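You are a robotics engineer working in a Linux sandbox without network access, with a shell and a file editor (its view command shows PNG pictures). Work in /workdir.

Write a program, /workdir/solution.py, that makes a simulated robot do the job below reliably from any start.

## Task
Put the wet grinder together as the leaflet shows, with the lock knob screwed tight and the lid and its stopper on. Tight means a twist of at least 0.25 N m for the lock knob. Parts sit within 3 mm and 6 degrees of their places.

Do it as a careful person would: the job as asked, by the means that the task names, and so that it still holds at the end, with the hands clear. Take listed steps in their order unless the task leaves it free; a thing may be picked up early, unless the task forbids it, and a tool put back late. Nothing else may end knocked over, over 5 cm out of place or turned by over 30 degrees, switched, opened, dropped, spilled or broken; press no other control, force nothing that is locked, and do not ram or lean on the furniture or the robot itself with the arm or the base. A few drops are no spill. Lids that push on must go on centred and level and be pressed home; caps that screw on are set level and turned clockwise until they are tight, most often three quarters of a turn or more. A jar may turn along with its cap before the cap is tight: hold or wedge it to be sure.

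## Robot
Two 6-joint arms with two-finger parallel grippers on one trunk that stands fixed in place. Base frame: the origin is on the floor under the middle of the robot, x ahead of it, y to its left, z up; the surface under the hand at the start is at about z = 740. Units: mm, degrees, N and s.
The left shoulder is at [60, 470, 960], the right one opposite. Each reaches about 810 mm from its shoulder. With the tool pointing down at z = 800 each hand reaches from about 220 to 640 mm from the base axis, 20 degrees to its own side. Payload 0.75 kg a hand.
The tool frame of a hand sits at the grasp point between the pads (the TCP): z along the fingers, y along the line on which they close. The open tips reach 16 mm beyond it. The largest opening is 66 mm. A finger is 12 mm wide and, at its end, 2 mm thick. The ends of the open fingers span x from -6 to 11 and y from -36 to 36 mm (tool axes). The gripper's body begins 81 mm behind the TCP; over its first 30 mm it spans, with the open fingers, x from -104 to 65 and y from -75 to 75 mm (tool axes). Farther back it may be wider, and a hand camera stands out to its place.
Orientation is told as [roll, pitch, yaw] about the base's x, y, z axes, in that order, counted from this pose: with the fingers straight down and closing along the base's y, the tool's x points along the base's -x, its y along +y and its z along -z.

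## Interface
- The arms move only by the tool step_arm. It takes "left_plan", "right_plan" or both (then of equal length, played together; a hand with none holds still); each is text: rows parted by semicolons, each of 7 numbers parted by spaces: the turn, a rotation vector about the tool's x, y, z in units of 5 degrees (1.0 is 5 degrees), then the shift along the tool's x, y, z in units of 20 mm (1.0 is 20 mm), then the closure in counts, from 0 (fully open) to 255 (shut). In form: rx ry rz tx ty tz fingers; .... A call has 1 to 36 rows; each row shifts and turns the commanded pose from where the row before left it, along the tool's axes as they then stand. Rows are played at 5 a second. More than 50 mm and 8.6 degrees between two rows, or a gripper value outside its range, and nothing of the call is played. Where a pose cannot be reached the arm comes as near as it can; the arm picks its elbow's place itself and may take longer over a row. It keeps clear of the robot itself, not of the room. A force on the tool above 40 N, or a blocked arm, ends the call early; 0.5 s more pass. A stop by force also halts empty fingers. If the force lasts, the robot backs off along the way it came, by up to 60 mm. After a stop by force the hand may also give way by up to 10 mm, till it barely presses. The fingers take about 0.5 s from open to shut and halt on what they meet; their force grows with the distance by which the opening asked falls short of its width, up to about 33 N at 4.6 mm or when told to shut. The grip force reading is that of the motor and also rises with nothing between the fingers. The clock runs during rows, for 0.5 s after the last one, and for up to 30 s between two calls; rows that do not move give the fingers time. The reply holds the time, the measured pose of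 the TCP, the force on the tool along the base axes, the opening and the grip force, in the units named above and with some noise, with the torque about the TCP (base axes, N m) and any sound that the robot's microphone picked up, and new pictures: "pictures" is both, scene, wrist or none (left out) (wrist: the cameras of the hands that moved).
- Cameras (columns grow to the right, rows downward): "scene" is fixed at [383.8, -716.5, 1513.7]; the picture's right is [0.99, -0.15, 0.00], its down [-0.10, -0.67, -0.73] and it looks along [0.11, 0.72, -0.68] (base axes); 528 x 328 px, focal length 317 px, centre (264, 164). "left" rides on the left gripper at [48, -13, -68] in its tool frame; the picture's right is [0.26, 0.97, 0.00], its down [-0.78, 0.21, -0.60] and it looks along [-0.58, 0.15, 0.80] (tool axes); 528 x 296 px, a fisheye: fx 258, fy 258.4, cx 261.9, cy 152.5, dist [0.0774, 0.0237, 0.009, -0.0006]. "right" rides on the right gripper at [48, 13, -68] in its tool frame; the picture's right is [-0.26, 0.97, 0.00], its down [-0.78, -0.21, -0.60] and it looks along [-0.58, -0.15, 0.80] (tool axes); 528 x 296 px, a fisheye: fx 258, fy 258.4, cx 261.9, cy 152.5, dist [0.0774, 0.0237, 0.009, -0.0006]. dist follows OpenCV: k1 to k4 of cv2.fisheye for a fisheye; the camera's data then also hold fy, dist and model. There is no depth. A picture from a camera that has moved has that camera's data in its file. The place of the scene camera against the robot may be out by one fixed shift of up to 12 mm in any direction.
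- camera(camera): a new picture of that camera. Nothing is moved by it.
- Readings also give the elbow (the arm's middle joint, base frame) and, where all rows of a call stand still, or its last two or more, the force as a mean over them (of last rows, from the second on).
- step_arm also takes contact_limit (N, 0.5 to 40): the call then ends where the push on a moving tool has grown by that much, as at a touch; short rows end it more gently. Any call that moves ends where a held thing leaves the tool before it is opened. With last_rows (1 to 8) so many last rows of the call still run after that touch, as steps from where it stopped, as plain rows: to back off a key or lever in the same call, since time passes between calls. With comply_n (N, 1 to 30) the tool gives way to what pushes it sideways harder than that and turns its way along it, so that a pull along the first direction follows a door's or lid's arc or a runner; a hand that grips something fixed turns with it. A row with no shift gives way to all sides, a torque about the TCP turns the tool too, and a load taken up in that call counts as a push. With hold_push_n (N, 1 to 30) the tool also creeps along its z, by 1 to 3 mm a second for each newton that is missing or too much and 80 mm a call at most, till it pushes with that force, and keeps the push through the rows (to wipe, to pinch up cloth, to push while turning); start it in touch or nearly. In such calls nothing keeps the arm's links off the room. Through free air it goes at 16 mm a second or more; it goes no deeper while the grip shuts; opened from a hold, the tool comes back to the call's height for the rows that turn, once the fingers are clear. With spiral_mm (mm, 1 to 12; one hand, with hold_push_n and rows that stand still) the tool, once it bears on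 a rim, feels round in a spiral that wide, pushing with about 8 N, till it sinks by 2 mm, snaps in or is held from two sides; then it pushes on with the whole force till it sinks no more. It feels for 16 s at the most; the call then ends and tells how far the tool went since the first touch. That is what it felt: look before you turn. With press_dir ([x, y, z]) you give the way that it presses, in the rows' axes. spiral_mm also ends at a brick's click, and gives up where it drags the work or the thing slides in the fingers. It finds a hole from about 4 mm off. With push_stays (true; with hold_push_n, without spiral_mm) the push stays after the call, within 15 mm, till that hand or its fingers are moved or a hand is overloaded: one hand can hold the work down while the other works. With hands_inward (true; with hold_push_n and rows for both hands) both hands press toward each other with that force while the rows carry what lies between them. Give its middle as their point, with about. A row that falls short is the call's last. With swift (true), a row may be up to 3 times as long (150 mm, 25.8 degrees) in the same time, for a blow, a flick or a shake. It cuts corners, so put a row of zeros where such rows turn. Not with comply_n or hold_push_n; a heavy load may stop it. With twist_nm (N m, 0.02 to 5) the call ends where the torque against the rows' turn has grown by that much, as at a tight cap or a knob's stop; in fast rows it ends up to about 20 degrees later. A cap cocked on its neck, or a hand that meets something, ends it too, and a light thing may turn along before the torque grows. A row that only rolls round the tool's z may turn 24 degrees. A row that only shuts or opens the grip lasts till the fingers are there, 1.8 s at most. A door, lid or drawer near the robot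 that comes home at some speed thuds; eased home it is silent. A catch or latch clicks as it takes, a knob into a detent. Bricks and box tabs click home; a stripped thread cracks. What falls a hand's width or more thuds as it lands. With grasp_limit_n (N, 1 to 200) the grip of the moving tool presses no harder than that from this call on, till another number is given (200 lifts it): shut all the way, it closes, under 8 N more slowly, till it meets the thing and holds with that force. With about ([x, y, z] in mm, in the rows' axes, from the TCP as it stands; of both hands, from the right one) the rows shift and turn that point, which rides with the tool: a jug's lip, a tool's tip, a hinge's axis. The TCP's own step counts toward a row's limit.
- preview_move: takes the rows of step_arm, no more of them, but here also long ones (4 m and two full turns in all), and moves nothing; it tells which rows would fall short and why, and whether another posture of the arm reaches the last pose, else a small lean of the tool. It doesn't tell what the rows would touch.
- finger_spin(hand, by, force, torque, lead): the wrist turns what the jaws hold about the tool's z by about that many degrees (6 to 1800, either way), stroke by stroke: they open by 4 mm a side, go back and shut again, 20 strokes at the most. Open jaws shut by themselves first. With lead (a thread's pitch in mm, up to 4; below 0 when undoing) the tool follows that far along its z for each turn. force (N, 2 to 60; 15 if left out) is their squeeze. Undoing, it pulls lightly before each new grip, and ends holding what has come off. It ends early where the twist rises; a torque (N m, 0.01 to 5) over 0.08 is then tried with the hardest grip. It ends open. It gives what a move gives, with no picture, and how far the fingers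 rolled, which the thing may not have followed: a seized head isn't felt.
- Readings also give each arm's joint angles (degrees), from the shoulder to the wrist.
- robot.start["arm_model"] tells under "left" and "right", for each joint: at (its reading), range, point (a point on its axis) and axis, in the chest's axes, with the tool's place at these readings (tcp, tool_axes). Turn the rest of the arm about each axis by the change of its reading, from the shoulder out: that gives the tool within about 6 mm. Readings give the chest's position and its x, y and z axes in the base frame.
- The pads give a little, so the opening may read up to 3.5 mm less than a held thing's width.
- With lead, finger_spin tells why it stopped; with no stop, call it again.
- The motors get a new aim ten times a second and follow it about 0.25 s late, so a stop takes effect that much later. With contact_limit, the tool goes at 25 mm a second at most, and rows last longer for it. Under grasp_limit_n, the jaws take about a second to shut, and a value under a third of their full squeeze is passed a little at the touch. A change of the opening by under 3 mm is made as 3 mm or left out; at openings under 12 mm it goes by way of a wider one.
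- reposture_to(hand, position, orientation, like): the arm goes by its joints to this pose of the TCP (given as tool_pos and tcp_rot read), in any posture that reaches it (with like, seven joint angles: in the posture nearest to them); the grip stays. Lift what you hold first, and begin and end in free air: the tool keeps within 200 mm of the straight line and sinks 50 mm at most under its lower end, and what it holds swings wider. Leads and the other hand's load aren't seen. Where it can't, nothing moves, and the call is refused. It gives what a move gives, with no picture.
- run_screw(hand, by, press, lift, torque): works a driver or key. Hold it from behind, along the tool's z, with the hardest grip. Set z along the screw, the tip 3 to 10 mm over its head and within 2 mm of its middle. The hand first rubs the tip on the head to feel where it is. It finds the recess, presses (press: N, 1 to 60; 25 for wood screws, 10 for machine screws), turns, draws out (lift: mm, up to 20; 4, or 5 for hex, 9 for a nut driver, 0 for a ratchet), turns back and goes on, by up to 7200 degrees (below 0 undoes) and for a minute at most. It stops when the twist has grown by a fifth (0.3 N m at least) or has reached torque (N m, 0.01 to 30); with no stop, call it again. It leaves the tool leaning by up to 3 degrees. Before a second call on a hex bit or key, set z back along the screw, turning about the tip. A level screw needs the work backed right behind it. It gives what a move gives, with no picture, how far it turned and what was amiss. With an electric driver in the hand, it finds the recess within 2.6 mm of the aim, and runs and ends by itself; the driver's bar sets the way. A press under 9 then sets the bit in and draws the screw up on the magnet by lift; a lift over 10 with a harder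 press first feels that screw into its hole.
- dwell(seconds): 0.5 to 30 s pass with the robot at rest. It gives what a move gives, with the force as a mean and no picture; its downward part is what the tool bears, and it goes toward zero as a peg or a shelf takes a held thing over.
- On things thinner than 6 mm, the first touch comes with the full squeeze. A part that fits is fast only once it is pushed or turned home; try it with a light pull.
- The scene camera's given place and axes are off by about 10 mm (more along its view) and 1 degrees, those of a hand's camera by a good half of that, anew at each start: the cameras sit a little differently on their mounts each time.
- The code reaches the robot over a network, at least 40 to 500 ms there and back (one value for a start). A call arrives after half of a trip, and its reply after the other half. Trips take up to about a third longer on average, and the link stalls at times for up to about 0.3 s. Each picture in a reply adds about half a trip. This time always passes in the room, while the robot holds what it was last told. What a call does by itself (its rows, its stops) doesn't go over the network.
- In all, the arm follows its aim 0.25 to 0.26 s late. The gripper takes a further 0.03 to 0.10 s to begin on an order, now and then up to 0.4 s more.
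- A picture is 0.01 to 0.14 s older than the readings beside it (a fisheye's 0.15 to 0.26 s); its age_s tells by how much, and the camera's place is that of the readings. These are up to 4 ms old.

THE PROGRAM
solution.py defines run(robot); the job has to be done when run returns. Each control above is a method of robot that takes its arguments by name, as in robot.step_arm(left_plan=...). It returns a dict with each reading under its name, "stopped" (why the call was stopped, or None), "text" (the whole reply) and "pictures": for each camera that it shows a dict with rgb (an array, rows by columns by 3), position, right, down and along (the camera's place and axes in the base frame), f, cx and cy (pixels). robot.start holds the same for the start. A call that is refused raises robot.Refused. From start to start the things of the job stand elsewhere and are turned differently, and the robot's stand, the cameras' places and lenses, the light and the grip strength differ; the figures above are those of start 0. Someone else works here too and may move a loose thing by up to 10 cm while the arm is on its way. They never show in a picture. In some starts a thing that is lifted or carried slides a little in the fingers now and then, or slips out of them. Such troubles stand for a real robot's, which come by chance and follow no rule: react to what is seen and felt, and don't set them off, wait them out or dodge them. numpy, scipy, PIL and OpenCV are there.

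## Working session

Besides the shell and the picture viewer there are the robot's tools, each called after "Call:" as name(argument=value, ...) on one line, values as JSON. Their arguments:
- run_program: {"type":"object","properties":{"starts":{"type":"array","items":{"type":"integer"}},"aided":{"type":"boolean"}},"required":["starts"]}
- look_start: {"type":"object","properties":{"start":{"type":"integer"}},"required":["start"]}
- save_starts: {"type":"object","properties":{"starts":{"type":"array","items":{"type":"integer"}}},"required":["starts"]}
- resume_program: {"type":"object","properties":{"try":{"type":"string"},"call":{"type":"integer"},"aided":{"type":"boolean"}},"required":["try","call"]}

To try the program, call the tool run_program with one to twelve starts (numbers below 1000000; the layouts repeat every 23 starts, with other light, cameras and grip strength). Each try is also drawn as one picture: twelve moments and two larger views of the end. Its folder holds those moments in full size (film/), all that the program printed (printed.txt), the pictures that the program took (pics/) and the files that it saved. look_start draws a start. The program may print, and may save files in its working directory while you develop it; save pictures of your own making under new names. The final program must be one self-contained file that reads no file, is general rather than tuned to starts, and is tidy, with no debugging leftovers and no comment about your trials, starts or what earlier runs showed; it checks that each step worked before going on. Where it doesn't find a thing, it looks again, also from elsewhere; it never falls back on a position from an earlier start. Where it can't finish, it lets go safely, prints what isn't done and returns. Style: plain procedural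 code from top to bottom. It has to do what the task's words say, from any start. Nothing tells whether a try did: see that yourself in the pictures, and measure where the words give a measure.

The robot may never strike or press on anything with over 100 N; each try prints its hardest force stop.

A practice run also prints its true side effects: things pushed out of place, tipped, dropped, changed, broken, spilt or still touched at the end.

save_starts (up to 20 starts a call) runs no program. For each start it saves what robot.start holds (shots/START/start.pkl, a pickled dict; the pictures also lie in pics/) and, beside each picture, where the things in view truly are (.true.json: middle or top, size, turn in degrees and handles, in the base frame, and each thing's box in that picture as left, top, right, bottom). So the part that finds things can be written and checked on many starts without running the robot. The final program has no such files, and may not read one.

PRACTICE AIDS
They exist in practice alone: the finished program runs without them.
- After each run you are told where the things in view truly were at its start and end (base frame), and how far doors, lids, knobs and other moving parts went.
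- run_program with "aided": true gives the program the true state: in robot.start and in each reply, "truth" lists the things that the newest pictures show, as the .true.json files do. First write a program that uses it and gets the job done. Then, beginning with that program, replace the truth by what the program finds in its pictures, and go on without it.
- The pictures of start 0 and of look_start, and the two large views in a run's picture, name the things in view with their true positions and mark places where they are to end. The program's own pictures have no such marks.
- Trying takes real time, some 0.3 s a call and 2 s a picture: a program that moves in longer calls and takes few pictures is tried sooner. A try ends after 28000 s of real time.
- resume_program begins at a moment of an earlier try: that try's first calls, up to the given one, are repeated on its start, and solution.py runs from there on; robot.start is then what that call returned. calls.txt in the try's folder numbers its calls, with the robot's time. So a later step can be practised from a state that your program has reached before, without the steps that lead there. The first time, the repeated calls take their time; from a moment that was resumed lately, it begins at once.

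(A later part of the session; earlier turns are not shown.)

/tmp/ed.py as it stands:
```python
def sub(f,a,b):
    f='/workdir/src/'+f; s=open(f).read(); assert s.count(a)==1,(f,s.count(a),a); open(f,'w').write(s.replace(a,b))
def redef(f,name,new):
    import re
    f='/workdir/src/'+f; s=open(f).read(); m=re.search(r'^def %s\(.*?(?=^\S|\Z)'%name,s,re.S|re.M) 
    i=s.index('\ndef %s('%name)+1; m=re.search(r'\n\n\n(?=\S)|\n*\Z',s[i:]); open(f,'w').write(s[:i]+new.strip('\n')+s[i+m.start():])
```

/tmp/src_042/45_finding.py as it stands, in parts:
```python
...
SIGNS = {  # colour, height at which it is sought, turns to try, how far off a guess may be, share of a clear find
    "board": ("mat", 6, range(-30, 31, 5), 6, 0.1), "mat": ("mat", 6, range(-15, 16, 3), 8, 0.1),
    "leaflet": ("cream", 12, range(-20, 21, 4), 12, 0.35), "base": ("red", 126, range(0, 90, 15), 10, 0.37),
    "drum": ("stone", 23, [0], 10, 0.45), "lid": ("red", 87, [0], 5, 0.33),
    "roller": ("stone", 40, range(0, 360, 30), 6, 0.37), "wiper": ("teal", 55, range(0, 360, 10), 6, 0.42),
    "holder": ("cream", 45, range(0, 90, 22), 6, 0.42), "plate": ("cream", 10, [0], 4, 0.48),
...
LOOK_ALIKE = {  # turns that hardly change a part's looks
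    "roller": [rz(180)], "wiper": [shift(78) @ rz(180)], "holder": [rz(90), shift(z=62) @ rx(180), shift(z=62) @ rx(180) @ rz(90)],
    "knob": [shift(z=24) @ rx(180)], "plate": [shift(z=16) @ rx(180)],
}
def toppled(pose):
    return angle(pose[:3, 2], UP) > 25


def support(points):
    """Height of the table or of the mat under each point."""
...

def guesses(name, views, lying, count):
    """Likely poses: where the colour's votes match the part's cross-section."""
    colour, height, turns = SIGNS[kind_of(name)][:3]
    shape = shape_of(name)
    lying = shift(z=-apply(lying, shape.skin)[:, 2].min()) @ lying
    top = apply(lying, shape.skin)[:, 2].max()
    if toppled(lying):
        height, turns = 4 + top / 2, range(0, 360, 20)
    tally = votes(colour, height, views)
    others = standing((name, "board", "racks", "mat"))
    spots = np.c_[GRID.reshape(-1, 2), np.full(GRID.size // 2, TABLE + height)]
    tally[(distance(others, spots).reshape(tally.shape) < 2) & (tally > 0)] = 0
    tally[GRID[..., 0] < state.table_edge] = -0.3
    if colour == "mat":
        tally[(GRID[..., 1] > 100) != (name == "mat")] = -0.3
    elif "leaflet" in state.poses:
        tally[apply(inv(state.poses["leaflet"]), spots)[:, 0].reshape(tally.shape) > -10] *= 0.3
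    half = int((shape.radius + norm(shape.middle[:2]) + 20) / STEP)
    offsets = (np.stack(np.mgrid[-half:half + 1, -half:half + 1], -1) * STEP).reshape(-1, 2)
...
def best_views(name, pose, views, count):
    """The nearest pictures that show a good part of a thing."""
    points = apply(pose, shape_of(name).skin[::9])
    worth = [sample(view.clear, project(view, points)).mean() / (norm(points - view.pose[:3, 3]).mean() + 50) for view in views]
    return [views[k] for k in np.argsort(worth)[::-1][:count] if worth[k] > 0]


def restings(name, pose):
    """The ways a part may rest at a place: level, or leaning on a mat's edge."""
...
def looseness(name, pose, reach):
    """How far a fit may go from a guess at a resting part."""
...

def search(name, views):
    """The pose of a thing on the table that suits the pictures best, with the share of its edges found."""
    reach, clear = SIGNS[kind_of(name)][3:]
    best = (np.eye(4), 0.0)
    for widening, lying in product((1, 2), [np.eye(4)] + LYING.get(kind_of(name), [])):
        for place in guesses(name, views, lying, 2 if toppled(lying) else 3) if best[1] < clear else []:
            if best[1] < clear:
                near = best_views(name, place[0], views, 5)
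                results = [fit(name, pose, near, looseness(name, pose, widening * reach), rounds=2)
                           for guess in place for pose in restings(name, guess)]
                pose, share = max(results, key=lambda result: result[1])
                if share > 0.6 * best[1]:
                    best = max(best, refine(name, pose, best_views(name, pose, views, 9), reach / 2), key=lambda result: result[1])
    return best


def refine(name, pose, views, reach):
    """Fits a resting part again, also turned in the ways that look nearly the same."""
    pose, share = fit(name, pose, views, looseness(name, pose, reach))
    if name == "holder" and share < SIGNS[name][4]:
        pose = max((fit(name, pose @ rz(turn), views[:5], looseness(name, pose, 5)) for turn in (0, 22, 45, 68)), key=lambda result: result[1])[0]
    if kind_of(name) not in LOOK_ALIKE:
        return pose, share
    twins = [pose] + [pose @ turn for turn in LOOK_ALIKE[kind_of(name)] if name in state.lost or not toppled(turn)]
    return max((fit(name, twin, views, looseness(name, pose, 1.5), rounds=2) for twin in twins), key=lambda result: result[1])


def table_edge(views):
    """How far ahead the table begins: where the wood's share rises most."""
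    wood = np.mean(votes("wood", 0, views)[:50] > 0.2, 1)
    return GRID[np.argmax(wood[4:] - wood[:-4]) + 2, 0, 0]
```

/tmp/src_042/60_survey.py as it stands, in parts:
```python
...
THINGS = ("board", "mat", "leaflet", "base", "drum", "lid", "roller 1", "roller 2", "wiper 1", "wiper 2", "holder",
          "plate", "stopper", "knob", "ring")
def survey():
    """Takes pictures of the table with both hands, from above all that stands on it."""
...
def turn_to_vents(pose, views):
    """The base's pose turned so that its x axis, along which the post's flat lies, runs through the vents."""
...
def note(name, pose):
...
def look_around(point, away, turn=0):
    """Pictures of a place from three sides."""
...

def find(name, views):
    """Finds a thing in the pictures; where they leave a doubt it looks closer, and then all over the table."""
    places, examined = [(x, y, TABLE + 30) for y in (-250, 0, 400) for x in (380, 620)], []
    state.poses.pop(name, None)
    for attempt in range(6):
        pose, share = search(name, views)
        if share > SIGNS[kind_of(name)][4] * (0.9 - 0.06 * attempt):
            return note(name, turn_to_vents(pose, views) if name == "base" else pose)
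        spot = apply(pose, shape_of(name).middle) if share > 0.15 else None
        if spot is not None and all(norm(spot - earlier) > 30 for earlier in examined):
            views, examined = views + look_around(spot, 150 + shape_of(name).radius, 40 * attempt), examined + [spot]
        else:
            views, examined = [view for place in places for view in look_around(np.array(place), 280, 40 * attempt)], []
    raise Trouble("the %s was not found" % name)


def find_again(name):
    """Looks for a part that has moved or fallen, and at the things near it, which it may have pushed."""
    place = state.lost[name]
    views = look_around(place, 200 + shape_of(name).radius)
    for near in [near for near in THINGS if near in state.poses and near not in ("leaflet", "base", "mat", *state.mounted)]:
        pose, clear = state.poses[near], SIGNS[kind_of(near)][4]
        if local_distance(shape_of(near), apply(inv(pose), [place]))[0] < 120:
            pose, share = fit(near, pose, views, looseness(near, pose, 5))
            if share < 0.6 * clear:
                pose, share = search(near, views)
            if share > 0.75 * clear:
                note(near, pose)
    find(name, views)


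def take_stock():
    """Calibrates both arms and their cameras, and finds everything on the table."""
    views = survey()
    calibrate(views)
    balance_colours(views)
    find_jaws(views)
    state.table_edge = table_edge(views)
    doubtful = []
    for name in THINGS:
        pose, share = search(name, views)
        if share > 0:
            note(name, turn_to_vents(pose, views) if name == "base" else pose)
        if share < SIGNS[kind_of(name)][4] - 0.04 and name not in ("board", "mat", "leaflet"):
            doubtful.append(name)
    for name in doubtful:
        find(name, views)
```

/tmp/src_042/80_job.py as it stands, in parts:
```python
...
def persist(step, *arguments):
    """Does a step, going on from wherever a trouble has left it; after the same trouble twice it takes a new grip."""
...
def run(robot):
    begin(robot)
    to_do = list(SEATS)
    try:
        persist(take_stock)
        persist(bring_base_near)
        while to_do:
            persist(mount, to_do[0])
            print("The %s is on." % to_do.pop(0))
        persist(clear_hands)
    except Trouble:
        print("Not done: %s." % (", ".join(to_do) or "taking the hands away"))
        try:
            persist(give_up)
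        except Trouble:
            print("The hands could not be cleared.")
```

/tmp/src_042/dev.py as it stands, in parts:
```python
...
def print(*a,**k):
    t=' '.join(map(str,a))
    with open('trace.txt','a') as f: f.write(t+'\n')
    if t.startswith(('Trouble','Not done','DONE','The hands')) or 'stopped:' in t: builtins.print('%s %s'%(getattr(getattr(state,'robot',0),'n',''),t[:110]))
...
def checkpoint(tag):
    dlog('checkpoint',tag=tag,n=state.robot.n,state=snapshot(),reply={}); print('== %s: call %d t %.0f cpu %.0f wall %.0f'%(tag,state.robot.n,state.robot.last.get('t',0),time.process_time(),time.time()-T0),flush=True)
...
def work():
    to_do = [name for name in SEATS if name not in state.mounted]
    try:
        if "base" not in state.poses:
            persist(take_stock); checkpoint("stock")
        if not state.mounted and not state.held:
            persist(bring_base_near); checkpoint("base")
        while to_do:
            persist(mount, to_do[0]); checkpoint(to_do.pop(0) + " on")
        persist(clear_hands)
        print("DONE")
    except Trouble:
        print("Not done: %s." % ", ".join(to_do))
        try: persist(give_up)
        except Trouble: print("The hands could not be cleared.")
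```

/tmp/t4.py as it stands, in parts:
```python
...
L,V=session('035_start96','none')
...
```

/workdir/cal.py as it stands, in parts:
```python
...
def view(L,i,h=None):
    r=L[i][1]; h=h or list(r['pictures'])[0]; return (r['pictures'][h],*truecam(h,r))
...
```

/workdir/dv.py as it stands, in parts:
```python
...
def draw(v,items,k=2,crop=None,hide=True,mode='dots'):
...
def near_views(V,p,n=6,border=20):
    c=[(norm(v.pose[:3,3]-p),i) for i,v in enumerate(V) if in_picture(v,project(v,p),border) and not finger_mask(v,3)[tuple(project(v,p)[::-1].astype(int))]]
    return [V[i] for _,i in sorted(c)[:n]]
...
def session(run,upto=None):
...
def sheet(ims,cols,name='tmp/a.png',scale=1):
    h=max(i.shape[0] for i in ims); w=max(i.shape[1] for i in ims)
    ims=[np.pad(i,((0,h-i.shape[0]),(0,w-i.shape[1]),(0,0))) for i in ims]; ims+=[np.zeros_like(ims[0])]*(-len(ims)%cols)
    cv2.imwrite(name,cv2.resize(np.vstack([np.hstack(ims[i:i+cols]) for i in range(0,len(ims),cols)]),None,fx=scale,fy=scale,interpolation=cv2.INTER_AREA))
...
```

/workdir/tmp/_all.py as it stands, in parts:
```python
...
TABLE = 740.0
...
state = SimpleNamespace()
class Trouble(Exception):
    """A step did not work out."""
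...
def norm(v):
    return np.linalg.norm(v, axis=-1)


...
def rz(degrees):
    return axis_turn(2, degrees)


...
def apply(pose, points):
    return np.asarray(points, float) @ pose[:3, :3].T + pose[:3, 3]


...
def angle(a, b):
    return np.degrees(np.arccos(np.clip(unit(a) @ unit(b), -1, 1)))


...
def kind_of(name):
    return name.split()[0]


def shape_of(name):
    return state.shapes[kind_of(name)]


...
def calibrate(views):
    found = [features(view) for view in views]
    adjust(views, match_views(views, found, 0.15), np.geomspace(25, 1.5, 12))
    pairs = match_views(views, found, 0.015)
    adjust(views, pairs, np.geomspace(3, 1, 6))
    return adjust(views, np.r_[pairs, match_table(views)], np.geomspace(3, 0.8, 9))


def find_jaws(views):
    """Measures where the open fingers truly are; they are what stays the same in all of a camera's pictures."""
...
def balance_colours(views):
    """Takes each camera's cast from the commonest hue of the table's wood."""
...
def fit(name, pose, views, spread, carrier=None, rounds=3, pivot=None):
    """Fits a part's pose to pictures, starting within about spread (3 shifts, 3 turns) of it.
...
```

```bash
cd /workdir && cat > /tmp/e.py <<'E'
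exec(open('/tmp/ed.py').read())
sub('45_finding.py','def guesses(name, views, lying, count):','def guesses(name, views, lying, count, again):')
sub('45_finding.py','''        height, turns = 4 + top / 2, range(0, 360, 20)
''','''        height, turns = 4 + top / 2, range(0, 360, 20)
    elif again and name == "ring":
        height = 4  # in bright light only its side stands out from the wood
''')
sub('45_finding.py','guesses(name, views, lying, 2 if toppled(lying) else 3)','guesses(name, views, lying, 2 if toppled(lying) else 3, widening > 1)')
sub('45_finding.py','''def search(name, views):''','''def best_of(name, results):
    """The fit that found most edges; one that sinks the part into the table counts for little."""
    def weighed(pose, share):
        skin = apply(pose, shape_of(name).skin)
        return pose, share * (0.4 if toppled(pose) and skin[:, 2].min() < support(skin).min() - 4.5 else 1)

    return max((weighed(*result) for result in results), key=lambda result: result[1])


def search(name, views):''')
sub('45_finding.py','''                results = [fit(name, pose, near, looseness(name, pose, widening * reach), rounds=2)
                           for guess in place for pose in restings(name, guess)]
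                pose, share = max(results, key=lambda result: result[1])
''','''                pose, share = best_of(name, [fit(name, pose, near, looseness(name, pose, widening * reach), rounds=2)
                                             for guess in place for pose in restings(name, guess)])
''')
redef('45_finding.py','refine','''
def refine(name, pose, views, reach):
    """Fits a resting part again, also turned in the ways that look nearly the same."""
    pose, share = best_of(name, [fit(name, pose, views, looseness(name, pose, reach))])
    if name == "holder" and share < SIGNS[name][4]:
        pose = best_of(name, [fit(name, pose @ rz(turn), views[:5], looseness(name, pose, 5)) for turn in (0, 22, 45, 68)])[0]
    if kind_of(name) not in LOOK_ALIKE:
        return pose, share
    twins = [pose] + [pose @ turn for turn in LOOK_ALIKE[kind_of(name)] if name in state.lost or not toppled(turn)]
    return best_of(name, [fit(name, twin, views, looseness(name, pose, 1.5), rounds=2) for twin in twins])
''')
redef('60_survey.py','find','''
def find(name, views):
    """Finds a thing in the pictures; where they leave a doubt it looks closer, and then all over the table."""
    places, examined = [(x, y, TABLE + 30) for y in (-280, 0, 400) for x in (380, 640)], []
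    state.poses.pop(name, None)
    for attempt, enough in enumerate((0.9, 0.7, 0.65, 0.6, 0.55, 0.5)):
        pose, share = search(name, views)
        spot = apply(pose, shape_of(name).middle)
        new = all(norm(spot - earlier) > 30 for earlier in examined)
        close = sum(norm(view.pose[:3, 3] - spot) < 450 for view in best_views(name, pose, views, 3)) > 1
        if close and share > SIGNS[kind_of(name)][4] * (0.9 if new else enough):
            return note(name, turn_to_vents(pose, views) if name == "base" else pose)
        if share > 0.15 and new and attempt < 5:
            views, examined = views + look_around(spot, 150 + shape_of(name).radius, 40 * attempt), examined + [spot]
        elif attempt < 5:
            views, examined = [view for place in places for view in look_around(np.array(place), 280, 40 * attempt)], []
    raise Trouble("the %s was not found" % name)
''')
sub('60_survey.py','''            if share > 0.75 * clear:
''','''            if share > 0.75 * clear and norm((pose - state.poses[near])[:3, 3]) < 130:
''')
redef('60_survey.py','take_stock','''
def take_stock():
    """Calibrates both arms and their cameras and finds what is on the table; gives the pictures and the doubtful finds."""
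    state.poses.clear()
    views = survey()
    calibrate(views)
    balance_colours(views)
    find_jaws(views)
    state.table_edge = table_edge(views)
    doubtful = []
    for name in THINGS:
        pose, share = search(name, views)
        if share > 0:
            note(name, turn_to_vents(pose, views) if name == "base" else pose)
        if share < SIGNS[kind_of(name)][4] - 0.04 and name not in ("board", "mat", "leaflet"):
            doubtful.append(name)
    return views, doubtful
''')
sub('80_job.py','''        persist(take_stock)
''','''        views, doubtful = persist(take_stock)
        for name in doubtful:
            persist(find, name, views)
''')
sub('dev.py','''            persist(take_stock); checkpoint("stock")
''','''            views, doubtful = persist(take_stock)
            for name in doubtful: persist(find, name, views)
            checkpoint("stock")
''')
E
python3 /tmp/e.py; cat src/20_motion.py
```

```text
# ---------------------------------------------------------------- motion

OPEN, SHUT = 0, 255
FULL_OPENING = 66.0
SAG = np.array([(0, 0.19, 0.11, 0, 0.07, 0), (0, 0.15, 0.156, 0.6, 0.35, 0)])
FRICTION = np.array([(0.28, 0, 0.1, 0.12, 0.12, 0.25), (0, 0.085, 0.055, 0, 0, 0)])
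COMPLIANCE = np.array([0.05, 0.014, 0.017, 0.05, 0.035, 0.3])
ARM_WEIGHT, LIFTING_LIMIT = 14.0, 200.0
JERK = np.array([0.11, 0.06, 0.06, 0.11, 0.09, 0.1])
JOINT_SETS = [np.flatnonzero([n >> j & 1 for j in range(6)]) for n in range(1, 64)]


def read_pose(reply, hand):
    turn = Rotation.from_euler("xyz", reply[hand + "_tcp_rot"], degrees=True).as_matrix()
    return frame(reply[hand + "_tool_pos"], turn @ np.diag([-1.0, 1.0, -1.0]))


def picture_pose(picture):
    u, _, v = np.linalg.svd(np.array([picture["right"], picture["down"], picture["along"]], float).T)
    return frame(picture["position"], u @ v)


def take_readings(reply):
    for hand, arm in state.arms.items():
        arm.q = inverse(hand, read_pose(reply, hand), reply[hand + "_joint angles"][5] < 0)
        arm.opening = reply[hand + "_opening"]
        arm.force = np.array(reply[hand + "_ft_force"], float)
        arm.torque = np.array(reply[hand + "_wrist_torque"], float)
    return reply


def begin(robot):
    state.robot, state.shapes = robot, make_shapes()
    state.arms, state.poses, state.held, state.lost, state.grips, state.mounted = {}, {}, {}, {}, {}, {}
    state.random, state.tried, state.redone, state.relayed, state.origins = np.random.default_rng(1), [], [], set(), {}
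    for hand in HANDS:
        mount = inv(read_pose(robot.start, hand)) @ picture_pose(robot.start["pictures"][hand])
        mount[:3, 3] = 48, 13 * SENSE[hand], -68
        state.arms[hand] = SimpleNamespace(errors=np.zeros(18), stand=np.eye(4), jaws=np.eye(4), mount=mount,
                                           grip=OPEN, tint=np.zeros(2), load=0.0, up=-UP, bias=np.zeros((2, 6)))
    take_readings(robot.start)
    for hand in HANDS:
        anchor(hand)


def anchor(hand):
    """Makes the arm's aim known again by sending it to where it is."""
    arm = state.arms[hand]
    arm.aim, arm.anchored = arm.q + band(hand, arm.q).mean(0), True
    pose = forward(hand, arm.aim)
    turn = Rotation.from_matrix(pose[:3, :3] @ np.diag([-1.0, 1.0, -1.0])).as_euler("xyz", degrees=True)
    try:
        take_readings(state.robot.reposture_to(hand=hand, position=pose[:3, 3].tolist(), orientation=turn.tolist()))
    except state.robot.Refused:
        arm.aim, arm.anchored = arm.q.copy(), False


def steady(hand):
    """Anchors the arm, except under a load that it would sink with."""
    if not state.arms[hand].anchored or state.arms[hand].load < 10:
        anchor(hand)


def row_text(steps, grips):
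    return "; ".join(" ".join("%.5f" % v for v in np.r_[s[3:] / 5, s[:3] / 20]) + " %d" % g
                     for s, g in zip(steps, grips))


def play(paths, **options):
    """Sends the arms' aims along equally long lists of joint angles, one row each."""
    count = len(next(iter(paths.values())))
    for first in range(0, count, 36):
        plans = {}
        for hand, path in paths.items():
            arm = state.arms[hand]
            poses = [forward(hand, q) for q in [arm.aim] + list(path[first:first + 36])]
            steps = [untwist(inv(a) @ b) for a, b in zip(poses, poses[1:])]
            plans[hand + "_plan"] = row_text(steps, [arm.grip] * len(steps))
            arm.aim = np.array(path[first:first + 36][-1])
        reply = take_readings(state.robot.step_arm(**plans, **options))
        if reply["stopped"]:
            for hand in paths:
                state.arms[hand].aim, state.arms[hand].anchored = state.arms[hand].q.copy(), False
            break
    check_holds()
    return reply


def check_holds():
    """Fingers that have shut altogether have lost what they held."""
    for hand, (name, grasp) in state.held.items():
        if state.arms[hand].opening < 1.5:
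            state.lost[name] = (tool_pose(hand) @ state.held.pop(hand)[1])[:3, 3]
            set_load(hand, 0.0)
            raise Trouble("the %s slipped out of the %s hand" % (name, hand))


def timed(hand, corners, pace=1.0):
    """Rows along a chain of joint angles, eased in and out, within the limits for one row."""
    dense = [corners[0]]
    for a, b in zip(corners, corners[1:]):
        dense += list(np.linspace(a, b, int(np.abs(b - a).max() / 4) + 2)[1:])
    dense = np.array(dense)
    poses = [forward(hand, q) for q in dense]
    steps = np.array([untwist(inv(a) @ b) for a, b in zip(poses, poses[1:])])
    cost = np.max([norm(steps[:, :3]) / 40, norm(steps[:, 3:]) / 7.5, np.abs(np.diff(dense, axis=0)).max(1) / 8], 0)
    along = np.r_[0, np.cumsum(cost / pace + 1e-6)]
    count = int(np.ceil(along[-1] + 1.2 * min(1.0, along[-1] / 2)))
    speed = np.minimum(1.0, 0.4 * np.minimum(np.arange(count) + 1, count - np.arange(count)) + 0.1)
    marks = np.cumsum(speed) / speed.sum() * along[-1]
    return list(np.array([np.interp(marks, along, column) for column in dense.T]).T)


def band(hand, q):
    """A joint sticks while its aim leads it by something between these two bounds, set by weight and friction."""
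    arm = state.arms[hand]
    lever, droop = jacobian(hand, q, (0, 0, -150))[2], arm.load * COMPLIANCE * jacobian(hand, q, (0, 0, 15))[2]
    friction = FRICTION[0] + FRICTION[1] * np.abs(lever) + 0.33 * np.abs(droop)
    return SAG[0] + SAG[1] * lever + droop + np.outer((-1, 1), friction) + arm.bias


def set_load(hand, weight):
    state.arms[hand].load, state.arms[hand].bias = weight, np.zeros((2, 6))


def follow(hand, path, **options):
    """Takes the arm along joint angles, aiming ahead of them by what weight and friction hold back."""
    arm = state.arms[hand]
    lead, aims = arm.aim - arm.q, []
    for before, q in zip([arm.q] + list(path), path):
        bounds = band(hand, q)
        lead = np.clip(np.clip(lead, *bounds) + 5 * (q - before), *bounds)
        aims.append(q + lead)
    return play({hand: timed_again(hand, aims)}, **options)


def relax(hand):
    """Eases the aims to where the arm bears its load and presses on nothing."""
    arm = state.arms[hand]
    play({hand: timed_again(hand, np.linspace(arm.aim, arm.q + band(hand, arm.q).mean(0), 4)[1:])})


def timed_again(hand, aims):
    """Splits any row that has become too long."""
    rows, last = [], state.arms[hand].aim
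    for q in aims:
        step = untwist(inv(forward(hand, last)) @ forward(hand, q))
        count = int(max(norm(step[:3]) / 47, norm(step[3:]) / 8.3)) + 1
        rows += list(np.linspace(last, q, count + 1)[1:])
        last = q
    return rows


def straight(hand, start, goal):
    """Joint angles along the tool's straight way between two poses."""
    step = untwist(inv(start) @ goal)
    count = int(max(norm(step[:3]) / 12, norm(step[3:]) / 5)) + 2
    return [joints_for(hand, blend(start, goal, share)) for share in np.linspace(0, 1, count)]


def glide(hand, goal, pace=0.5, **options):
    return follow(hand, timed(hand, straight(hand, tool_pose(hand), goal), pace), **options)


def jacobian(hand, q, point):
    """Shift of a point that rides with the tool, and the tool's turn, per degree of each joint."""
    pose = true_tool(hand, q)
    moved = [true_tool(hand, q + step) for step in np.eye(6) * 0.01]
    return 100 * np.array([np.r_[apply(m, point) - apply(pose, point), untwist(m @ inv(pose))[3:]] for m in moved]).T


def offset(hand, goal, point):
    """The shift of a point that rides with the tool, and the turn, that are left to a goal."""
    pose = tool_pose(hand)
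    return np.r_[apply(goal, point) - apply(pose, point), untwist(goal @ inv(pose))[3:]]


def can_lift(hand, q):
    """Whether the shoulder is strong enough to raise the load at this reach."""
    return -(ARM_WEIGHT + state.arms[hand].load) * jacobian(hand, q, (0, 0, 0))[2, 1] < LIFTING_LIMIT


def joint_step(slopes, miss, lifting):
    """The joint changes that best make up a miss, given that every joint that is moved jerks and may fall short."""
    sizes, best = norm(slopes.T), (np.inf, np.zeros(6))
    for joints in JOINT_SETS:
        change, part, doubt = np.zeros(6), slopes[:, joints], 0.1 * sizes
        change[joints] = np.linalg.solve(part.T @ part + np.diag(doubt[joints] ** 2), part.T @ miss)
        cost = np.sum((slopes @ change - miss) ** 2) + np.sum((doubt * change) ** 2) + np.sum((JERK * sizes)[joints] ** 2)
        if cost < best[0] and (lifting or change[1] >= 0):
            best = cost, change
    return best[1]


def step_toward(hand, goal, point, tolerance):
    """One short step toward a goal; a joint that did not follow last time is pushed a little harder."""
    arm, scale = state.arms[hand], np.r_[tolerance, 0.8, 0.8, 0.8]
    before, levers, (low, high) = arm.q, jacobian(hand, arm.q, point), band(hand, arm.q)
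    most = 0.3 + 4 * COMPLIANCE * norm(levers[:3].T)
    lead = np.clip(arm.aim - arm.q, low - most, high + most)
    lifting = can_lift(hand, arm.q)
    change = joint_step(levers / scale[:, None], offset(hand, goal, point) / scale, lifting)
    lead = np.where(change > 0, np.maximum(lead + 0.7 * change, high + change - 0.05), lead)
    lead = np.where(change < 0, np.minimum(lead + 0.7 * change, low + change + 0.05), lead)
    if change[0] == 0:
        lead[0] = 0
    if change[1] == 0 and not lifting:
        lead[1] = (low[1] + high[1]) / 2
    if play({hand: timed_again(hand, [arm.q + lead])})["stopped"]:
        relax(hand)
        raise Trouble("the %s arm met something" % hand)
    followed = np.array([change < 0, change > 0]) * ((arm.q - before) * np.sign(change) > np.maximum(0.15, 0.7 * np.abs(change)))
    arm.bias = np.clip(arm.bias + 0.35 * followed * (arm.aim - arm.q - band(hand, arm.q)), -0.5, 0.5)


def settle(hand, goal, point=(0, 0, 0), tolerance=(0.6, 0.6, 1.5), tries=8):
    """Brings a point of the tool to its place."""
    for _ in range(tries):
        miss = offset(hand, goal, point) / np.r_[tolerance, 2.2, 2.2, 1.5]
        if max(norm(miss[:2]), np.abs(miss).max()) < 1:
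            break
        step_toward(hand, goal, point, tolerance)


def push_of(hand):
    """How hard a sinking tool presses down, beyond its load and the joints' friction."""
    arm = state.arms[hand]
    return arm.force[2] + 0.9 * arm.load - 3.0


def descend(hand, goal, point=(0, 0, 0), step=4.0, push=3.5, tolerance=0.6, up=UP):
    """Lowers the tool straight to a goal in short steps; returns how far above it something holds it up, else 0."""
    height, stalls = -offset(hand, goal, point)[:3] @ up, 0
    while height > 0.4 * step:
        step_toward(hand, frame(up * max(height - step, 0)) @ goal, point, (tolerance, tolerance, 0.5 + 0.2 * step))
        before, height = height, -offset(hand, goal, point)[:3] @ up
        stalls = stalls + 1 if before - height < 0.3 * min(step, before) else 0
        if stalls and push_of(hand) > push or stalls > 5:
            return height
    return 0.0


def hold_still(hand, rows=1, **options):
    return play({hand: [state.arms[hand].aim] * rows}, **options)


def set_grip(hand, closure, **options):
    state.arms[hand].grip = int(closure)
    return hold_still(hand, 3, **options)


def open_to(hand, opening):
    """Opens the fingers with the arm at ease; that may shift the arm's aim."""
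    relax(hand)
    set_grip(hand, closure_for(opening))
    anchor(hand)


def press(hand, force):
    """Pushes straight down with about this force, by aiming each joint ahead by its share of it."""
    arm = state.arms[hand]
    for share in (0.4, 0.7, 1, 1, 1):
        levers = -jacobian(hand, arm.q, (0, 0, 0))[2]
        low, high = band(hand, arm.q)
        lead = (low + high) / 2 + (high - low) / 2 * np.clip(levers, -1, 1) + share * force * COMPLIANCE * levers
        if play({hand: timed_again(hand, np.linspace(arm.aim, arm.q + lead, 3)[1:])})["stopped"]:
            return anchor(hand)
    relax(hand)


def closure_for(opening):
    return int(np.clip(round(255 * (1 - opening / FULL_OPENING)), OPEN, SHUT))
```

```bash
cd /workdir && cat src/50_planning.py; sed -n 1,63p src/30_camera.py
```

```text
# ---------------------------------------------------------------- planning

ALL_ROUND = range(0, 360, 20)
GRIPS = {  # the pinch, its z toward the hand; directions of lean, width, depth for the fingertips, angles of lean, cost
    "post": [(shift(z=156), (-20, 0, 20), 15, 10, (30, 40, 50, 60), 0),
             (shift(z=192), (90, 270), 26, 24, (20, 25), 15)],  # with the drum on, by its hub
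    "drum": [(shift(z=54), ALL_ROUND, 26, 24, (20, 25), 0)],
    "lid": [(shift(z=80), ALL_ROUND, 48.4, 7.5, range(-10, 41, 10), 0)],
    "stopper": [(shift(z=23), ALL_ROUND, 18, 6.5, range(-30, 51, 10), 0),
                (shift(z=4) @ rx(180), ALL_ROUND, 37, 5.5, range(-30, 31, 15), 4)],
    "plate": [(shift(z=11.5), ALL_ROUND, 28, 4.8, range(-30, 51, 10), 0), (rx(180), ALL_ROUND, 61.6, 6, range(-30, 46, 15), 4)],
    "ring": [(shift(z=7), ALL_ROUND, 23.8, 5.3, range(-40, 61, 10), 0)],
    "knob": [(shift(z=16), ALL_ROUND, 38.5, 8, range(-50, 61, 10), 0),
             (shift(z=12) @ rx(180), ALL_ROUND, 38.5, 7, range(-30, 46, 15), 4)],
    "holder": [(rz(turn) @ shift(27, 0, 56), (0, 180), 28.4, 26, range(-40, 71, 10), 0) for turn in range(0, 360, 90)]
              + [(rz(turn) @ shift(26, 0, 28) @ ry(90), (0, 180), 28.4, 7, range(-45, 46, 15), 4) for turn in range(0, 360, 90)],
    "roller": [(shift(z=23), (90, 270), 50, 9, range(-40, 41, 10), 0),
               (shift(38) @ ry(90), ALL_ROUND, 17.2, 9, range(-30, 31, 15), 4)],
    "wiper": [(shift(u, 0, 62), (0, 180), 5, 62, range(-45, 46, 15), u / 30) for u in (35, 45)]
             + [(shift(66, 0, z), (90 + 90 * side,), 5, z, side * np.arange(30, 91, 15), 1) for z in (36, 48, 60) for side in (-1, 1)]
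             + [(shift(3.8, 0, 48) @ rx(side) @ shift(z=2), (0, 180), 52, 6, range(-30, 31, 15), 4) for side in (-90, 90)],
}
ROUND = ("drum", "lid", "stopper", "plate", "ring", "knob")
FLATS = 22.5 * np.arange(-5, 6)  # a stone has 16 flats; set down on an edge it would roll out of its place
CHOCKED = 5.25  # in its chocks it lies this far from a flat
HOVER = 50.0
NEAREST = 160.0
STAND = (190.0, 845.0)  # the arms keep out of the space that is both behind this x and under this z
WALL = 660.0  # and on this side of this y


def other(hand):
    return RIGHT if hand == LEFT else LEFT


def standing(without=()):
    return [(shape_of(name), pose) for name, pose in state.poses.items() if name not in without]


def carried(hand, q):
    """The arm's bodies and the part that it holds."""
    things = arm_things(hand, q, state.arms[hand].opening)
    if hand in state.held:
        name, grasp = state.held[hand]
        things.append((shape_of(name), true_tool(hand, q) @ grasp))
    return things


def obstacles(hand):
    """What the arm must keep clear of: the things on the table, the other arm and what that holds."""
    return standing() + carried(other(hand), state.arms[other(hand)].q)


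def gap(moving, things, reach=30.0):
    """The least distance between the moving (shape, pose) bodies and the things, the table, the wall or the robot's stand."""
    points = np.concatenate([apply(pose, shape.skin) for shape, pose in moving])
    low, high = points.min(0), points.max(0)
    middles = [apply(pose, shape.middle) for shape, pose in things]
    near = [thing for thing, middle in zip(things, middles) if norm(middle - middle.clip(low, high)) < thing[0].radius + reach]
    return min(distance(near, points, reach).min(), low[2] - TABLE, WALL - high[1], (points[:, ::2] - STAND).max(1).min())


def hand_things(tool, opening):
    return [(state.shapes["palm"], tool)] + [(state.shapes["finger"], pose) for pose in finger_poses(tool, opening)]


def grips_of(name):
    """The ways to hold a part: the tool's pose in the part's frame before and after closing, the width, and a cost."""
    kind = kind_of(name)
    if kind not in state.grips:
        state.grips[kind] = []
        for pinch, azimuths, width, depth, leans, cost in GRIPS[kind]:
            for azimuth, lean, skew in product(azimuths, leans, (0, -15, 15) if kind == "holder" else (0,)):
                beyond = (depth - 5.2 * abs(np.sin(np.radians(lean)))) / max(np.cos(np.radians(lean)), 0.1)
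                pads = shift(-0.5 if kind == "knob" else -3.2, 0, min(beyond, 5 if skew else 10) - 16)
                tool, closed = (pinch @ pointing((0, 0, 0), azimuth + turn, lean) @ pads for turn in (skew, 0))
                skin = np.concatenate([apply(pose, shape.skin) for shape, pose in hand_things(tool, width + 6 + abs(skew) / 3)])
                if local_distance(shape_of(name), skin).min() > 0.5:
                    extra = (lean / (90 if kind in ("wiper", "post") else 30)) ** 2 + abs(skew) / 2
                    state.grips[kind].append(SimpleNamespace(tool=tool, closed=closed, width=width, cost=cost + extra,
                                                             up=pinch[:3, 2] @ closed[:3, :3]))
    return state.grips[kind]


def strain(hand, tools):
    """How awkward each tool pose is for the arm; infinite where it cannot be reached."""
    q = joints_for(hand, tools)
    cost = (np.maximum(0, 68 - q[..., 2]) / 22) ** 2 + (q[..., 3] / 60) ** 2 + ((q[..., 4] - 70) / 70) ** 2 + (q[..., 5] / 140) ** 4
    cost += (np.maximum(0, 34 - q[..., 2]) / 4) ** 2 + np.maximum(0, 1.5 - slack(q) / 5) ** 2
    for failed in state.tried:
        cost += 6 * (norm(tools[..., :3, 3] - failed[:3, 3]) < 25) * (np.abs(tools - failed)[..., :3, :3].max((-1, -2)) < 0.3)
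    wrist = tools[..., :3, 3] - HAND_LENGTH * tools[..., :3, 2]
    return np.where((slack(q) > 1) & (wrist[..., 0] > NEAREST + 10) & (wrist[..., 1] < WALL - 65), cost, np.inf)


def raised(poses, height):
    return poses + (shift(z=height) - np.eye(4))


def way_off(tools):
    """The way up and off a part, square to the line on which the fingers close."""
    return unit(UP - tools[..., :3, 1] * tools[..., 2:3, 1])


def backed(tools, height):
    moved = tools.copy()
    moved[..., :3, 3] += height * way_off(tools)
    return moved


def grip_costs(hand, name, poses, rise):
    """Cost of each grip at each pose of a part, if the arm can also raise it from there."""
    grips = grips_of(name)
    tools = np.array(poses)[:, None] @ np.array([grip.tool for grip in grips])
    costs = (strain(hand, tools) + strain(hand, backed(tools, rise))) / 2 + [grip.cost for grip in grips] + (tools[..., 2, 1] / 0.4) ** 2
    if kind_of(name) == "roller":
        costs += (np.maximum(0, norm((tools[..., :3, 3] - SHOULDER[hand])[..., :2]) - 590) / 12) ** 2
    if name == "knob" and hand == LEFT:
        costs[:, [angle(grip.tool[:3, 2], -UP) > 1 for grip in grips]] += 3
    smooth = np.abs(joints_for(hand, tools) - joints_for(hand, backed(tools, rise))).max(-1) < 60
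    return np.where(smooth & (np.abs(tools[..., 2, 1]) < 0.85) & (tools[..., 2, 2] < 0.2), costs, np.inf)


def crowding(hand, tool, width, things, rise):
    """Cost for coming close to things on the way down to a tool pose, and the opening to come with."""
    for spare, cost in ((24, 0), (14, 0.7), (8, 2)):
        opening = min(width + spare, FULL_OPENING)
        bodies = [arm_things(hand, joints_for(hand, backed(tool, z)), opening) for z in (0, 0.4 * rise, rise)]
        body = min(gap(arm[:2], things, 20) for arm in bodies)
        if body < 6:
            break
        tips = gap(bodies[0][2:], things, 6)
        higher = min(gap([(shape, frame(z * way_off(tool)) @ pose) for shape, pose in bodies[0][2:]], things, 6) for z in (5, 0.4 * rise, rise))
        if tips > 0.5 and higher > 2.5:
            return cost + ((20 - body) / 8) ** 2 + ((6 - higher) / 2.5) ** 2, opening
    return np.inf, FULL_OPENING


def twins_of(name, pose):
    """Poses in which a part is the same as in this one."""
    return [pose @ rz(turn) for turn in (ALL_ROUND if name in ROUND else (0, 180) if name == "holder" else (0,))]


def plan_carry(hand, name, start, goals, rise, tries=60):
    """The best grip for taking a part from start to one of the goals, with its cost, or None."""
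    things, grips = standing([name]), grips_of(name)
    costs = grip_costs(hand, name, [start], HOVER) + grip_costs(hand, name, goals, rise)
    best, known = None, {}
    for k, g in zip(*np.unravel_index(np.argsort(costs, None), costs.shape)):
        if not costs[k, g] < (best.cost if best else np.inf) or (best and tries <= 0):
            break
        if g not in known:
            known[g], tries = crowding(hand, start @ grips[g].tool, grips[g].width, things, HOVER), tries - 1
        if costs[k, g] + known[g][0] < (best.cost if best else np.inf):
            at_goal, tries = crowding(hand, goals[k] @ grips[g].tool, grips[g].width, things, rise), tries - 1
            cost = costs[k, g] + known[g][0] + at_goal[0]
            if cost < (best.cost if best else np.inf):
                best = SimpleNamespace(cost=cost, grip=grips[g], goal=goals[k], opening=known[g][1], release=at_goal[1])
    return best


def free_spots(name):
    """Level, free places on the table between the arms, the handiest first; the plate may also lie across a roller's chocks."""
    skin, things = shape_of(name).skin, standing((name, "board", "racks", "mat"))
    foot, radius = norm(skin[skin[:, 2] < skin[:, 2].min() + 3, :2]).max() + 5, norm(skin[:, :2]).max()
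    racks = [(shape_of("racks"), state.poses["racks"])] if "racks" in state.poses else []
    level = [np.r_[apply(pose, (-71.5, y, 0))[:2], MAT + 4] for _, pose in racks for y in (9, 114) if name == "plate"]
    for x, y in product(np.arange(max(state.table_edge + 12, STAND[0] + 35) + foot, 560, 8), range(-230, 200, 6)):
        heights = support(np.c_[circle(foot, 16) + (x, y), np.zeros(16)])
        if np.ptp(heights) == 0 and distance(racks, np.array([[x, y, MAT + 2]]), 99).min() > foot + 3:
            level.append(np.array([x, y, heights[0]]))
    costs = {}
    for k, spot in enumerate(level):
        far = np.array([norm((spot - SHOULDER[hand])[:2]) for hand in HANDS])
        free = distance(things, spot + np.outer((10, 40, 70), UP), 150).min() - radius
        if free > 14 and far.max() < 730:
            costs[k] = (np.maximum(0, far - 520) ** 2).sum() / 60 ** 2 + (max(0, 80 - free) / 30) ** 2 + (max(0, 300 - spot[0]) / 30) ** 2
    chosen = []
    for k in sorted(costs, key=costs.get):
        if all(norm(level[k] - spot) > 22 for spot in chosen):
            chosen.append(level[k])
    return chosen


def plan_relay(name, goals, rise):
    """A place where the right hand can put a part down and the left hand can take it on to a goal."""
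    start, turns = state.poses[name], range(0, 180, 15) if name == "holder" else (0,)
    if not handy_grips(RIGHT, name, [start], HOVER, 1):
        return None
    onward, fetch = grip_costs(LEFT, name, goals, rise).min(0), grip_costs(RIGHT, name, [start], HOVER)
    places = [frame(spot) @ rz(turn) for spot in free_spots(name)[:20] for turn in turns]
    bounds = [(onward + grip_costs(LEFT, name, [place], HOVER)).min() + (fetch + grip_costs(RIGHT, name, twins_of(name, place), HOVER)).min()
              for place in places]
    best, tried = None, 0
    for k in np.argsort(bounds):
        if not bounds[k] < (best.total - 1 if best else np.inf) or tried > (12 if best else 40):
            break
        tried += 1
        second = plan_carry(LEFT, name, places[k], goals, rise, 14)
        first = second and plan_carry(RIGHT, name, start, twins_of(name, places[k]), HOVER, 30)
        if first and first.cost + second.cost < (best.total if best else np.inf):
            best = SimpleNamespace(total=first.cost + second.cost, give=first, take=None)
    return best


def handy_grips(hand, name, poses, rise, count):
    """The best few grips for a part at one of the poses."""
    things, grips, found = standing([name]), grips_of(name), {}
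    costs = grip_costs(hand, name, poses, rise)
    for rank, (k, g) in enumerate(zip(*np.unravel_index(np.argsort(costs, None), costs.shape))):
        if np.isfinite(costs[k, g]) and g not in found and len(found) < (count if rank < 90 else min(count, 12)):
            cost, opening = crowding(hand, poses[k] @ grips[g].tool, grips[g].width, things, rise)
            if np.isfinite(cost):
                found[g] = SimpleNamespace(cost=costs[k, g] + cost, grip=grips[g], goal=poses[k], opening=opening, release=opening)
    return list(found.values())


def hands_apart(*hands):
    """The least gap between two hands (tool pose, width) on one part, as the one comes and the other leaves."""
    cases = [(hand_things(tool @ shift(z=-back), min(width + 22, FULL_OPENING)), hand_things(*still))
             for (tool, width), still in (hands, hands[::-1]) for back in (0, 20, 45)]
    return min(distance(still, np.concatenate([apply(pose, shape.skin) for shape, pose in moving])).min() for moving, still in cases)


def meeting_place(name, give, take):
    """The cost and the pose of a part at which both arms can hold it by these tool poses."""
    rest = frame(rotation=state.poses[name][:3, :3])
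    turns = np.array([rz(yaw) @ ry(tilt) @ rz(spin) for yaw in range(0, 360, 20) for tilt in (0, 30, 60, 90)
                      for spin in range(0, 360 if tilt else 1, 45)])
    poses = np.concatenate([shift(x, y, z) @ turns for x in (300, 380) for y in (-110, -30) for z in (940, 1040)])
    poses = poses @ rz(-heading(rest[:3, 1])) @ rest
    costs = sum(strain(hand, poses @ tool @ shift(z=-back)) for hand, tool in ((RIGHT, give), (LEFT, take)) for back in (0, HOVER)) / 2
    costs += (angle(poses[:, :3, :3] @ rest[2, :3], UP) / (20 if toppled(rest) and kind_of(name) == "roller" else 50)) ** 2
    things = standing([name])
    for k in np.argsort(costs)[:40]:
        if np.isfinite(costs[k]):
            right, left = ([arm_things(hand, joints_for(hand, poses[k] @ tool @ shift(z=-back)), FULL_OPENING) for back in (0, HOVER)]
                           for hand, tool in ((RIGHT, give), (LEFT, take)))
            if min([gap(arm, things, 40) for arm in right + left] + [gap(right[0][:1], left[0], 40), gap(left[0][:1], right[0], 40)]) > 35:
                return costs[k], poses[k]
    return np.inf, None


def plan_handover(name, goals, rise):
    """The right hand's grip from which the left can best take a part on to a goal, and where they meet."""
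    gives = handy_grips(RIGHT, name, [state.poses[name]], HOVER, 50)
    twins = [rx(turn - CHOCKED * (name not in state.lost)) for turn in FLATS] if kind_of(name) == "roller" else [np.eye(4)]
    pairs = []
    for give, take, twin in product(gives, handy_grips(LEFT, name, goals, rise, 20), twins):
        if 55 < angle(give.grip.tool[:3, 2], (twin @ take.grip.tool)[:3, 2]) < 150:
            pairs.append((give.cost + take.cost, give, take, twin))
    best, tried = None, 0
    for cost, give, take, twin in sorted(pairs, key=lambda pair: pair[0]):
        if best and (tried > 25 or cost > best.total):
            break
        apart = hands_apart((give.grip.tool, give.grip.width), (twin @ take.grip.tool, take.grip.width))
        if apart > 5:
            more, place = meeting_place(name, give.grip.tool, twin @ take.grip.tool)
            cost, tried = cost + more + (max(0, 15 - apart) / 4) ** 2, tried + 1
            if cost < (best.total if best else np.inf):
                best = SimpleNamespace(total=cost, give=give, take=take, twin=twin, place=place)
    return best


def plan_transfer(name, goals, rise):
    """How the right hand can best bring a part over: by way of the table, or from hand to hand."""
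    relay = None if kind_of(name) in ("roller", "wiper") else plan_relay(name, goals, rise)
    handover = plan_handover(name, goals, rise) if relay is None or name == "holder" else None
    return min(filter(None, (relay, handover)), key=lambda plan: plan.total, default=None)


def plan_drag():
    """How far to draw the base toward the left arm, which cannot reach over the post from above where it stands."""
    base, shape = state.poses["base"], shape_of("base")
    outline = apply(base, np.r_[shape.skin, shape.skin[shape.skin[:, 2] < 14] * (1, 1, 0.3)])
    things = standing(("base", "post", *state.mounted))
    free, choices = distance(things, outline).min(), []
    for slant in range(-40, 21, 5):
        for length in range(0, 240, 6):
            step = -length * line_of_sight(bearing(LEFT, base[:3, 3]) - slant, 0)
            if distance(things, outline + step).min() < min(9, free - 0.5) or base[0, 3] + step[0] < state.table_edge + 140:
                break
            far = norm((base[:3, 3] + step - SHOULDER[LEFT])[:2])
            choices.append(((max(0, far - 490) / 15) ** 2 + (slant / 20) ** 2 + length / 40, step))
    return min(choices, key=lambda choice: choice[0], default=(0, np.zeros(3)))[1]


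# ---------------------------------------------------------------- cameras

def make_view(hand, picture):
    """A hand camera's picture with the joint angles at which it was taken."""
    q = state.arms[hand].q
    view = SimpleNamespace(hand=hand, q=q, pose=true_camera(hand, q), rgb=picture["rgb"],
                           focal=np.array([picture["f"], picture["fy"]]), dist=np.array(picture["dist"]),
                           centre=np.array([picture["cx"], picture["cy"]]),
                           hands={h: (arm.q, arm.opening) for h, arm in state.arms.items()},
                           held={h: (name, grasp.copy()) for h, (name, grasp) in state.held.items()})
    view.clear = np.pad(~finger_mask(view, 3)[1:-1, 1:-1], 1).astype(np.float32)
    return view


def project(view, points):
    """Pixels of points given in the base frame."""
    p = (np.asarray(points, float) - view.pose[:3, 3]) @ view.pose[:3, :3]
    r = norm(p[..., :2]) + 1e-9
    t = np.arctan2(r, p[..., 2])
    bent = t * np.polyval(np.r_[view.dist[::-1], 1.0], np.minimum(t * t, 2.0))
    return p[..., :2] * (bent / r)[..., None] * view.focal + view.centre


def camera_rays(view, pixels):
    """Unit rays in the camera's own frame."""
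    p = (np.asarray(pixels, float) - view.centre) / view.focal
    r = norm(p) + 1e-9
    t = np.linspace(0, 1.4, 300)
    t = np.interp(r, t * np.polyval(np.r_[view.dist[::-1], 1.0], t * t), t)
    return np.concatenate([p * (np.sin(t) / r)[..., None], np.cos(t)[..., None]], -1)


def rays(view, pixels):
    return camera_rays(view, pixels) @ view.pose[:3, :3].T


def in_picture(view, pixels, border=2.0):
    height, width = view.rgb.shape[:2]
    return ((pixels >= border) & (pixels <= np.array([width, height]) - 1 - border)).all(-1)


def sample(image, pixels):
    """Interpolated picture values at any array of pixels."""
    flat = np.asarray(pixels, np.float32).reshape(-1, 2)
    padded = np.zeros((len(flat) // 1024 * 1024 + 1024, 2), np.float32)
    padded[:len(flat)] = flat
    values = cv2.remap(image, padded.reshape(-1, 1024, 2), None, cv2.INTER_LINEAR, borderMode=cv2.BORDER_REPLICATE)
    return values.reshape((-1,) + image.shape[2:])[:len(flat)].reshape(np.shape(pixels)[:-1] + image.shape[2:])


def finger_mask(view, margin):
    """True where the camera's own fingers may cover the picture."""
    mask = np.zeros(view.rgb.shape[:2], np.uint8)
    tool = view.pose @ inv(lens(view.hand))
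    for pose in finger_poses(tool, view.hands[view.hand][1]):
        corners = apply(pose, block_corners(FINGER))
        cuts = [np.linspace(a, b, 10) for a, b in zip(corners, corners[1:])]
        cuts = project(view, np.concatenate(cuts))
        for a, b in zip(cuts, cuts[1:]):
            cv2.fillConvexPoly(mask, cv2.convexHull(np.r_[a, b].round().astype(np.int32)), 1)
    return cv2.dilate(mask, cv2.getStructuringElement(cv2.MORPH_ELLIPSE, (2 * margin + 1,) * 2)) > 0
```

```bash
cd /workdir && cat > /tmp/t_stock.py <<'E'
exec(open('/workdir/dv.py').read())
for run in sys.argv[1:]:
    try: L,V=session(run,'stock')
    except Exception as e: print(run,'skip',e); continue
    S=V[:26]; ref=dict(state.poses); state.poses={}; t0=time.time(); o=[]
    if 'ring' not in ref: print(run,'no stock'); continue
    for n in THINGS:
        P,q=search(n,S)
        if q>0: note(n,turn_to_vents(P,S) if n=='base' else P)
        d=norm(apply(P,shape_of(n).middle)-apply(ref[n],shape_of(n).middle)); a=angle(P[:3,2],ref[n][:3,2])
        doubt=q<SIGNS[kind_of(n)][4]-.04 and n not in ('board','mat','leaflet')
        if doubt or d>4 or a>5: o.append('%s %.2f%s d%.0f a%.0f'%(n,q,'?' if doubt else '',d,a))
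    print(run,'%.0fs'%(time.time()-t0),' | '.join(o),flush=True)
E
ls -d runs/042_* runs/039_* | sed 's#runs/##' | xargs -n10 -P2 env OMP_NUM_THREADS=1 python3 /tmp/t_stock.py
```

```text
042_start200 39s 
039_start101 49s ring 0.33? d1 a2
042_start201 41s 
039_start102 32s 
042_start202 33s wiper 1 0.59 d60 a0 | wiper 2 0.62 d60 a0
039_start103 37s 
042_start203 31s 
039_start105 37s 
042_start204 31s 
039_start107 34s 
042_start205 37s ring 0.23? d1 a0
039_start119 32s 
039_start121 34s 
039_start99 35s 
042_start105 38s 
042_start206 123s plate 0.43? d10 a177 | knob 0.24? d6 a176 | ring 0.10? d111 a76
042_start208 37s 
042_start144 44s 
042_start95 32s 
042_start96 32s wiper 1 0.59 d60 a0 | wiper 2 0.63 d60 a0
```

```bash
cd /workdir && cat > /tmp/a.py <<'E'
exec(open('/workdir/dv.py').read())
L,V=session('042_start206','stock')
S=V[:26]
P=state.poses['knob']; R=state.poses['ring']
ims=[draw(v,[('knob',P)],k=5,crop=240) for v in near_views(S,P[:3,3],5)]
ims+=[draw(v,[('knob',P)],k=3,crop=240) for v in V[26:29]]+[draw(v,[('knob',P)],k=3,crop=240) for v in near_views(V[29:],P[:3,3],2)]
ims+=[draw(v,[('ring',R)],k=5,crop=240) for v in near_views(S,R[:3,3],5)]
sheet(ims,5)
E
OMP_NUM_THREADS=1 python3 /tmp/a.py
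```

```text
(no output)
```

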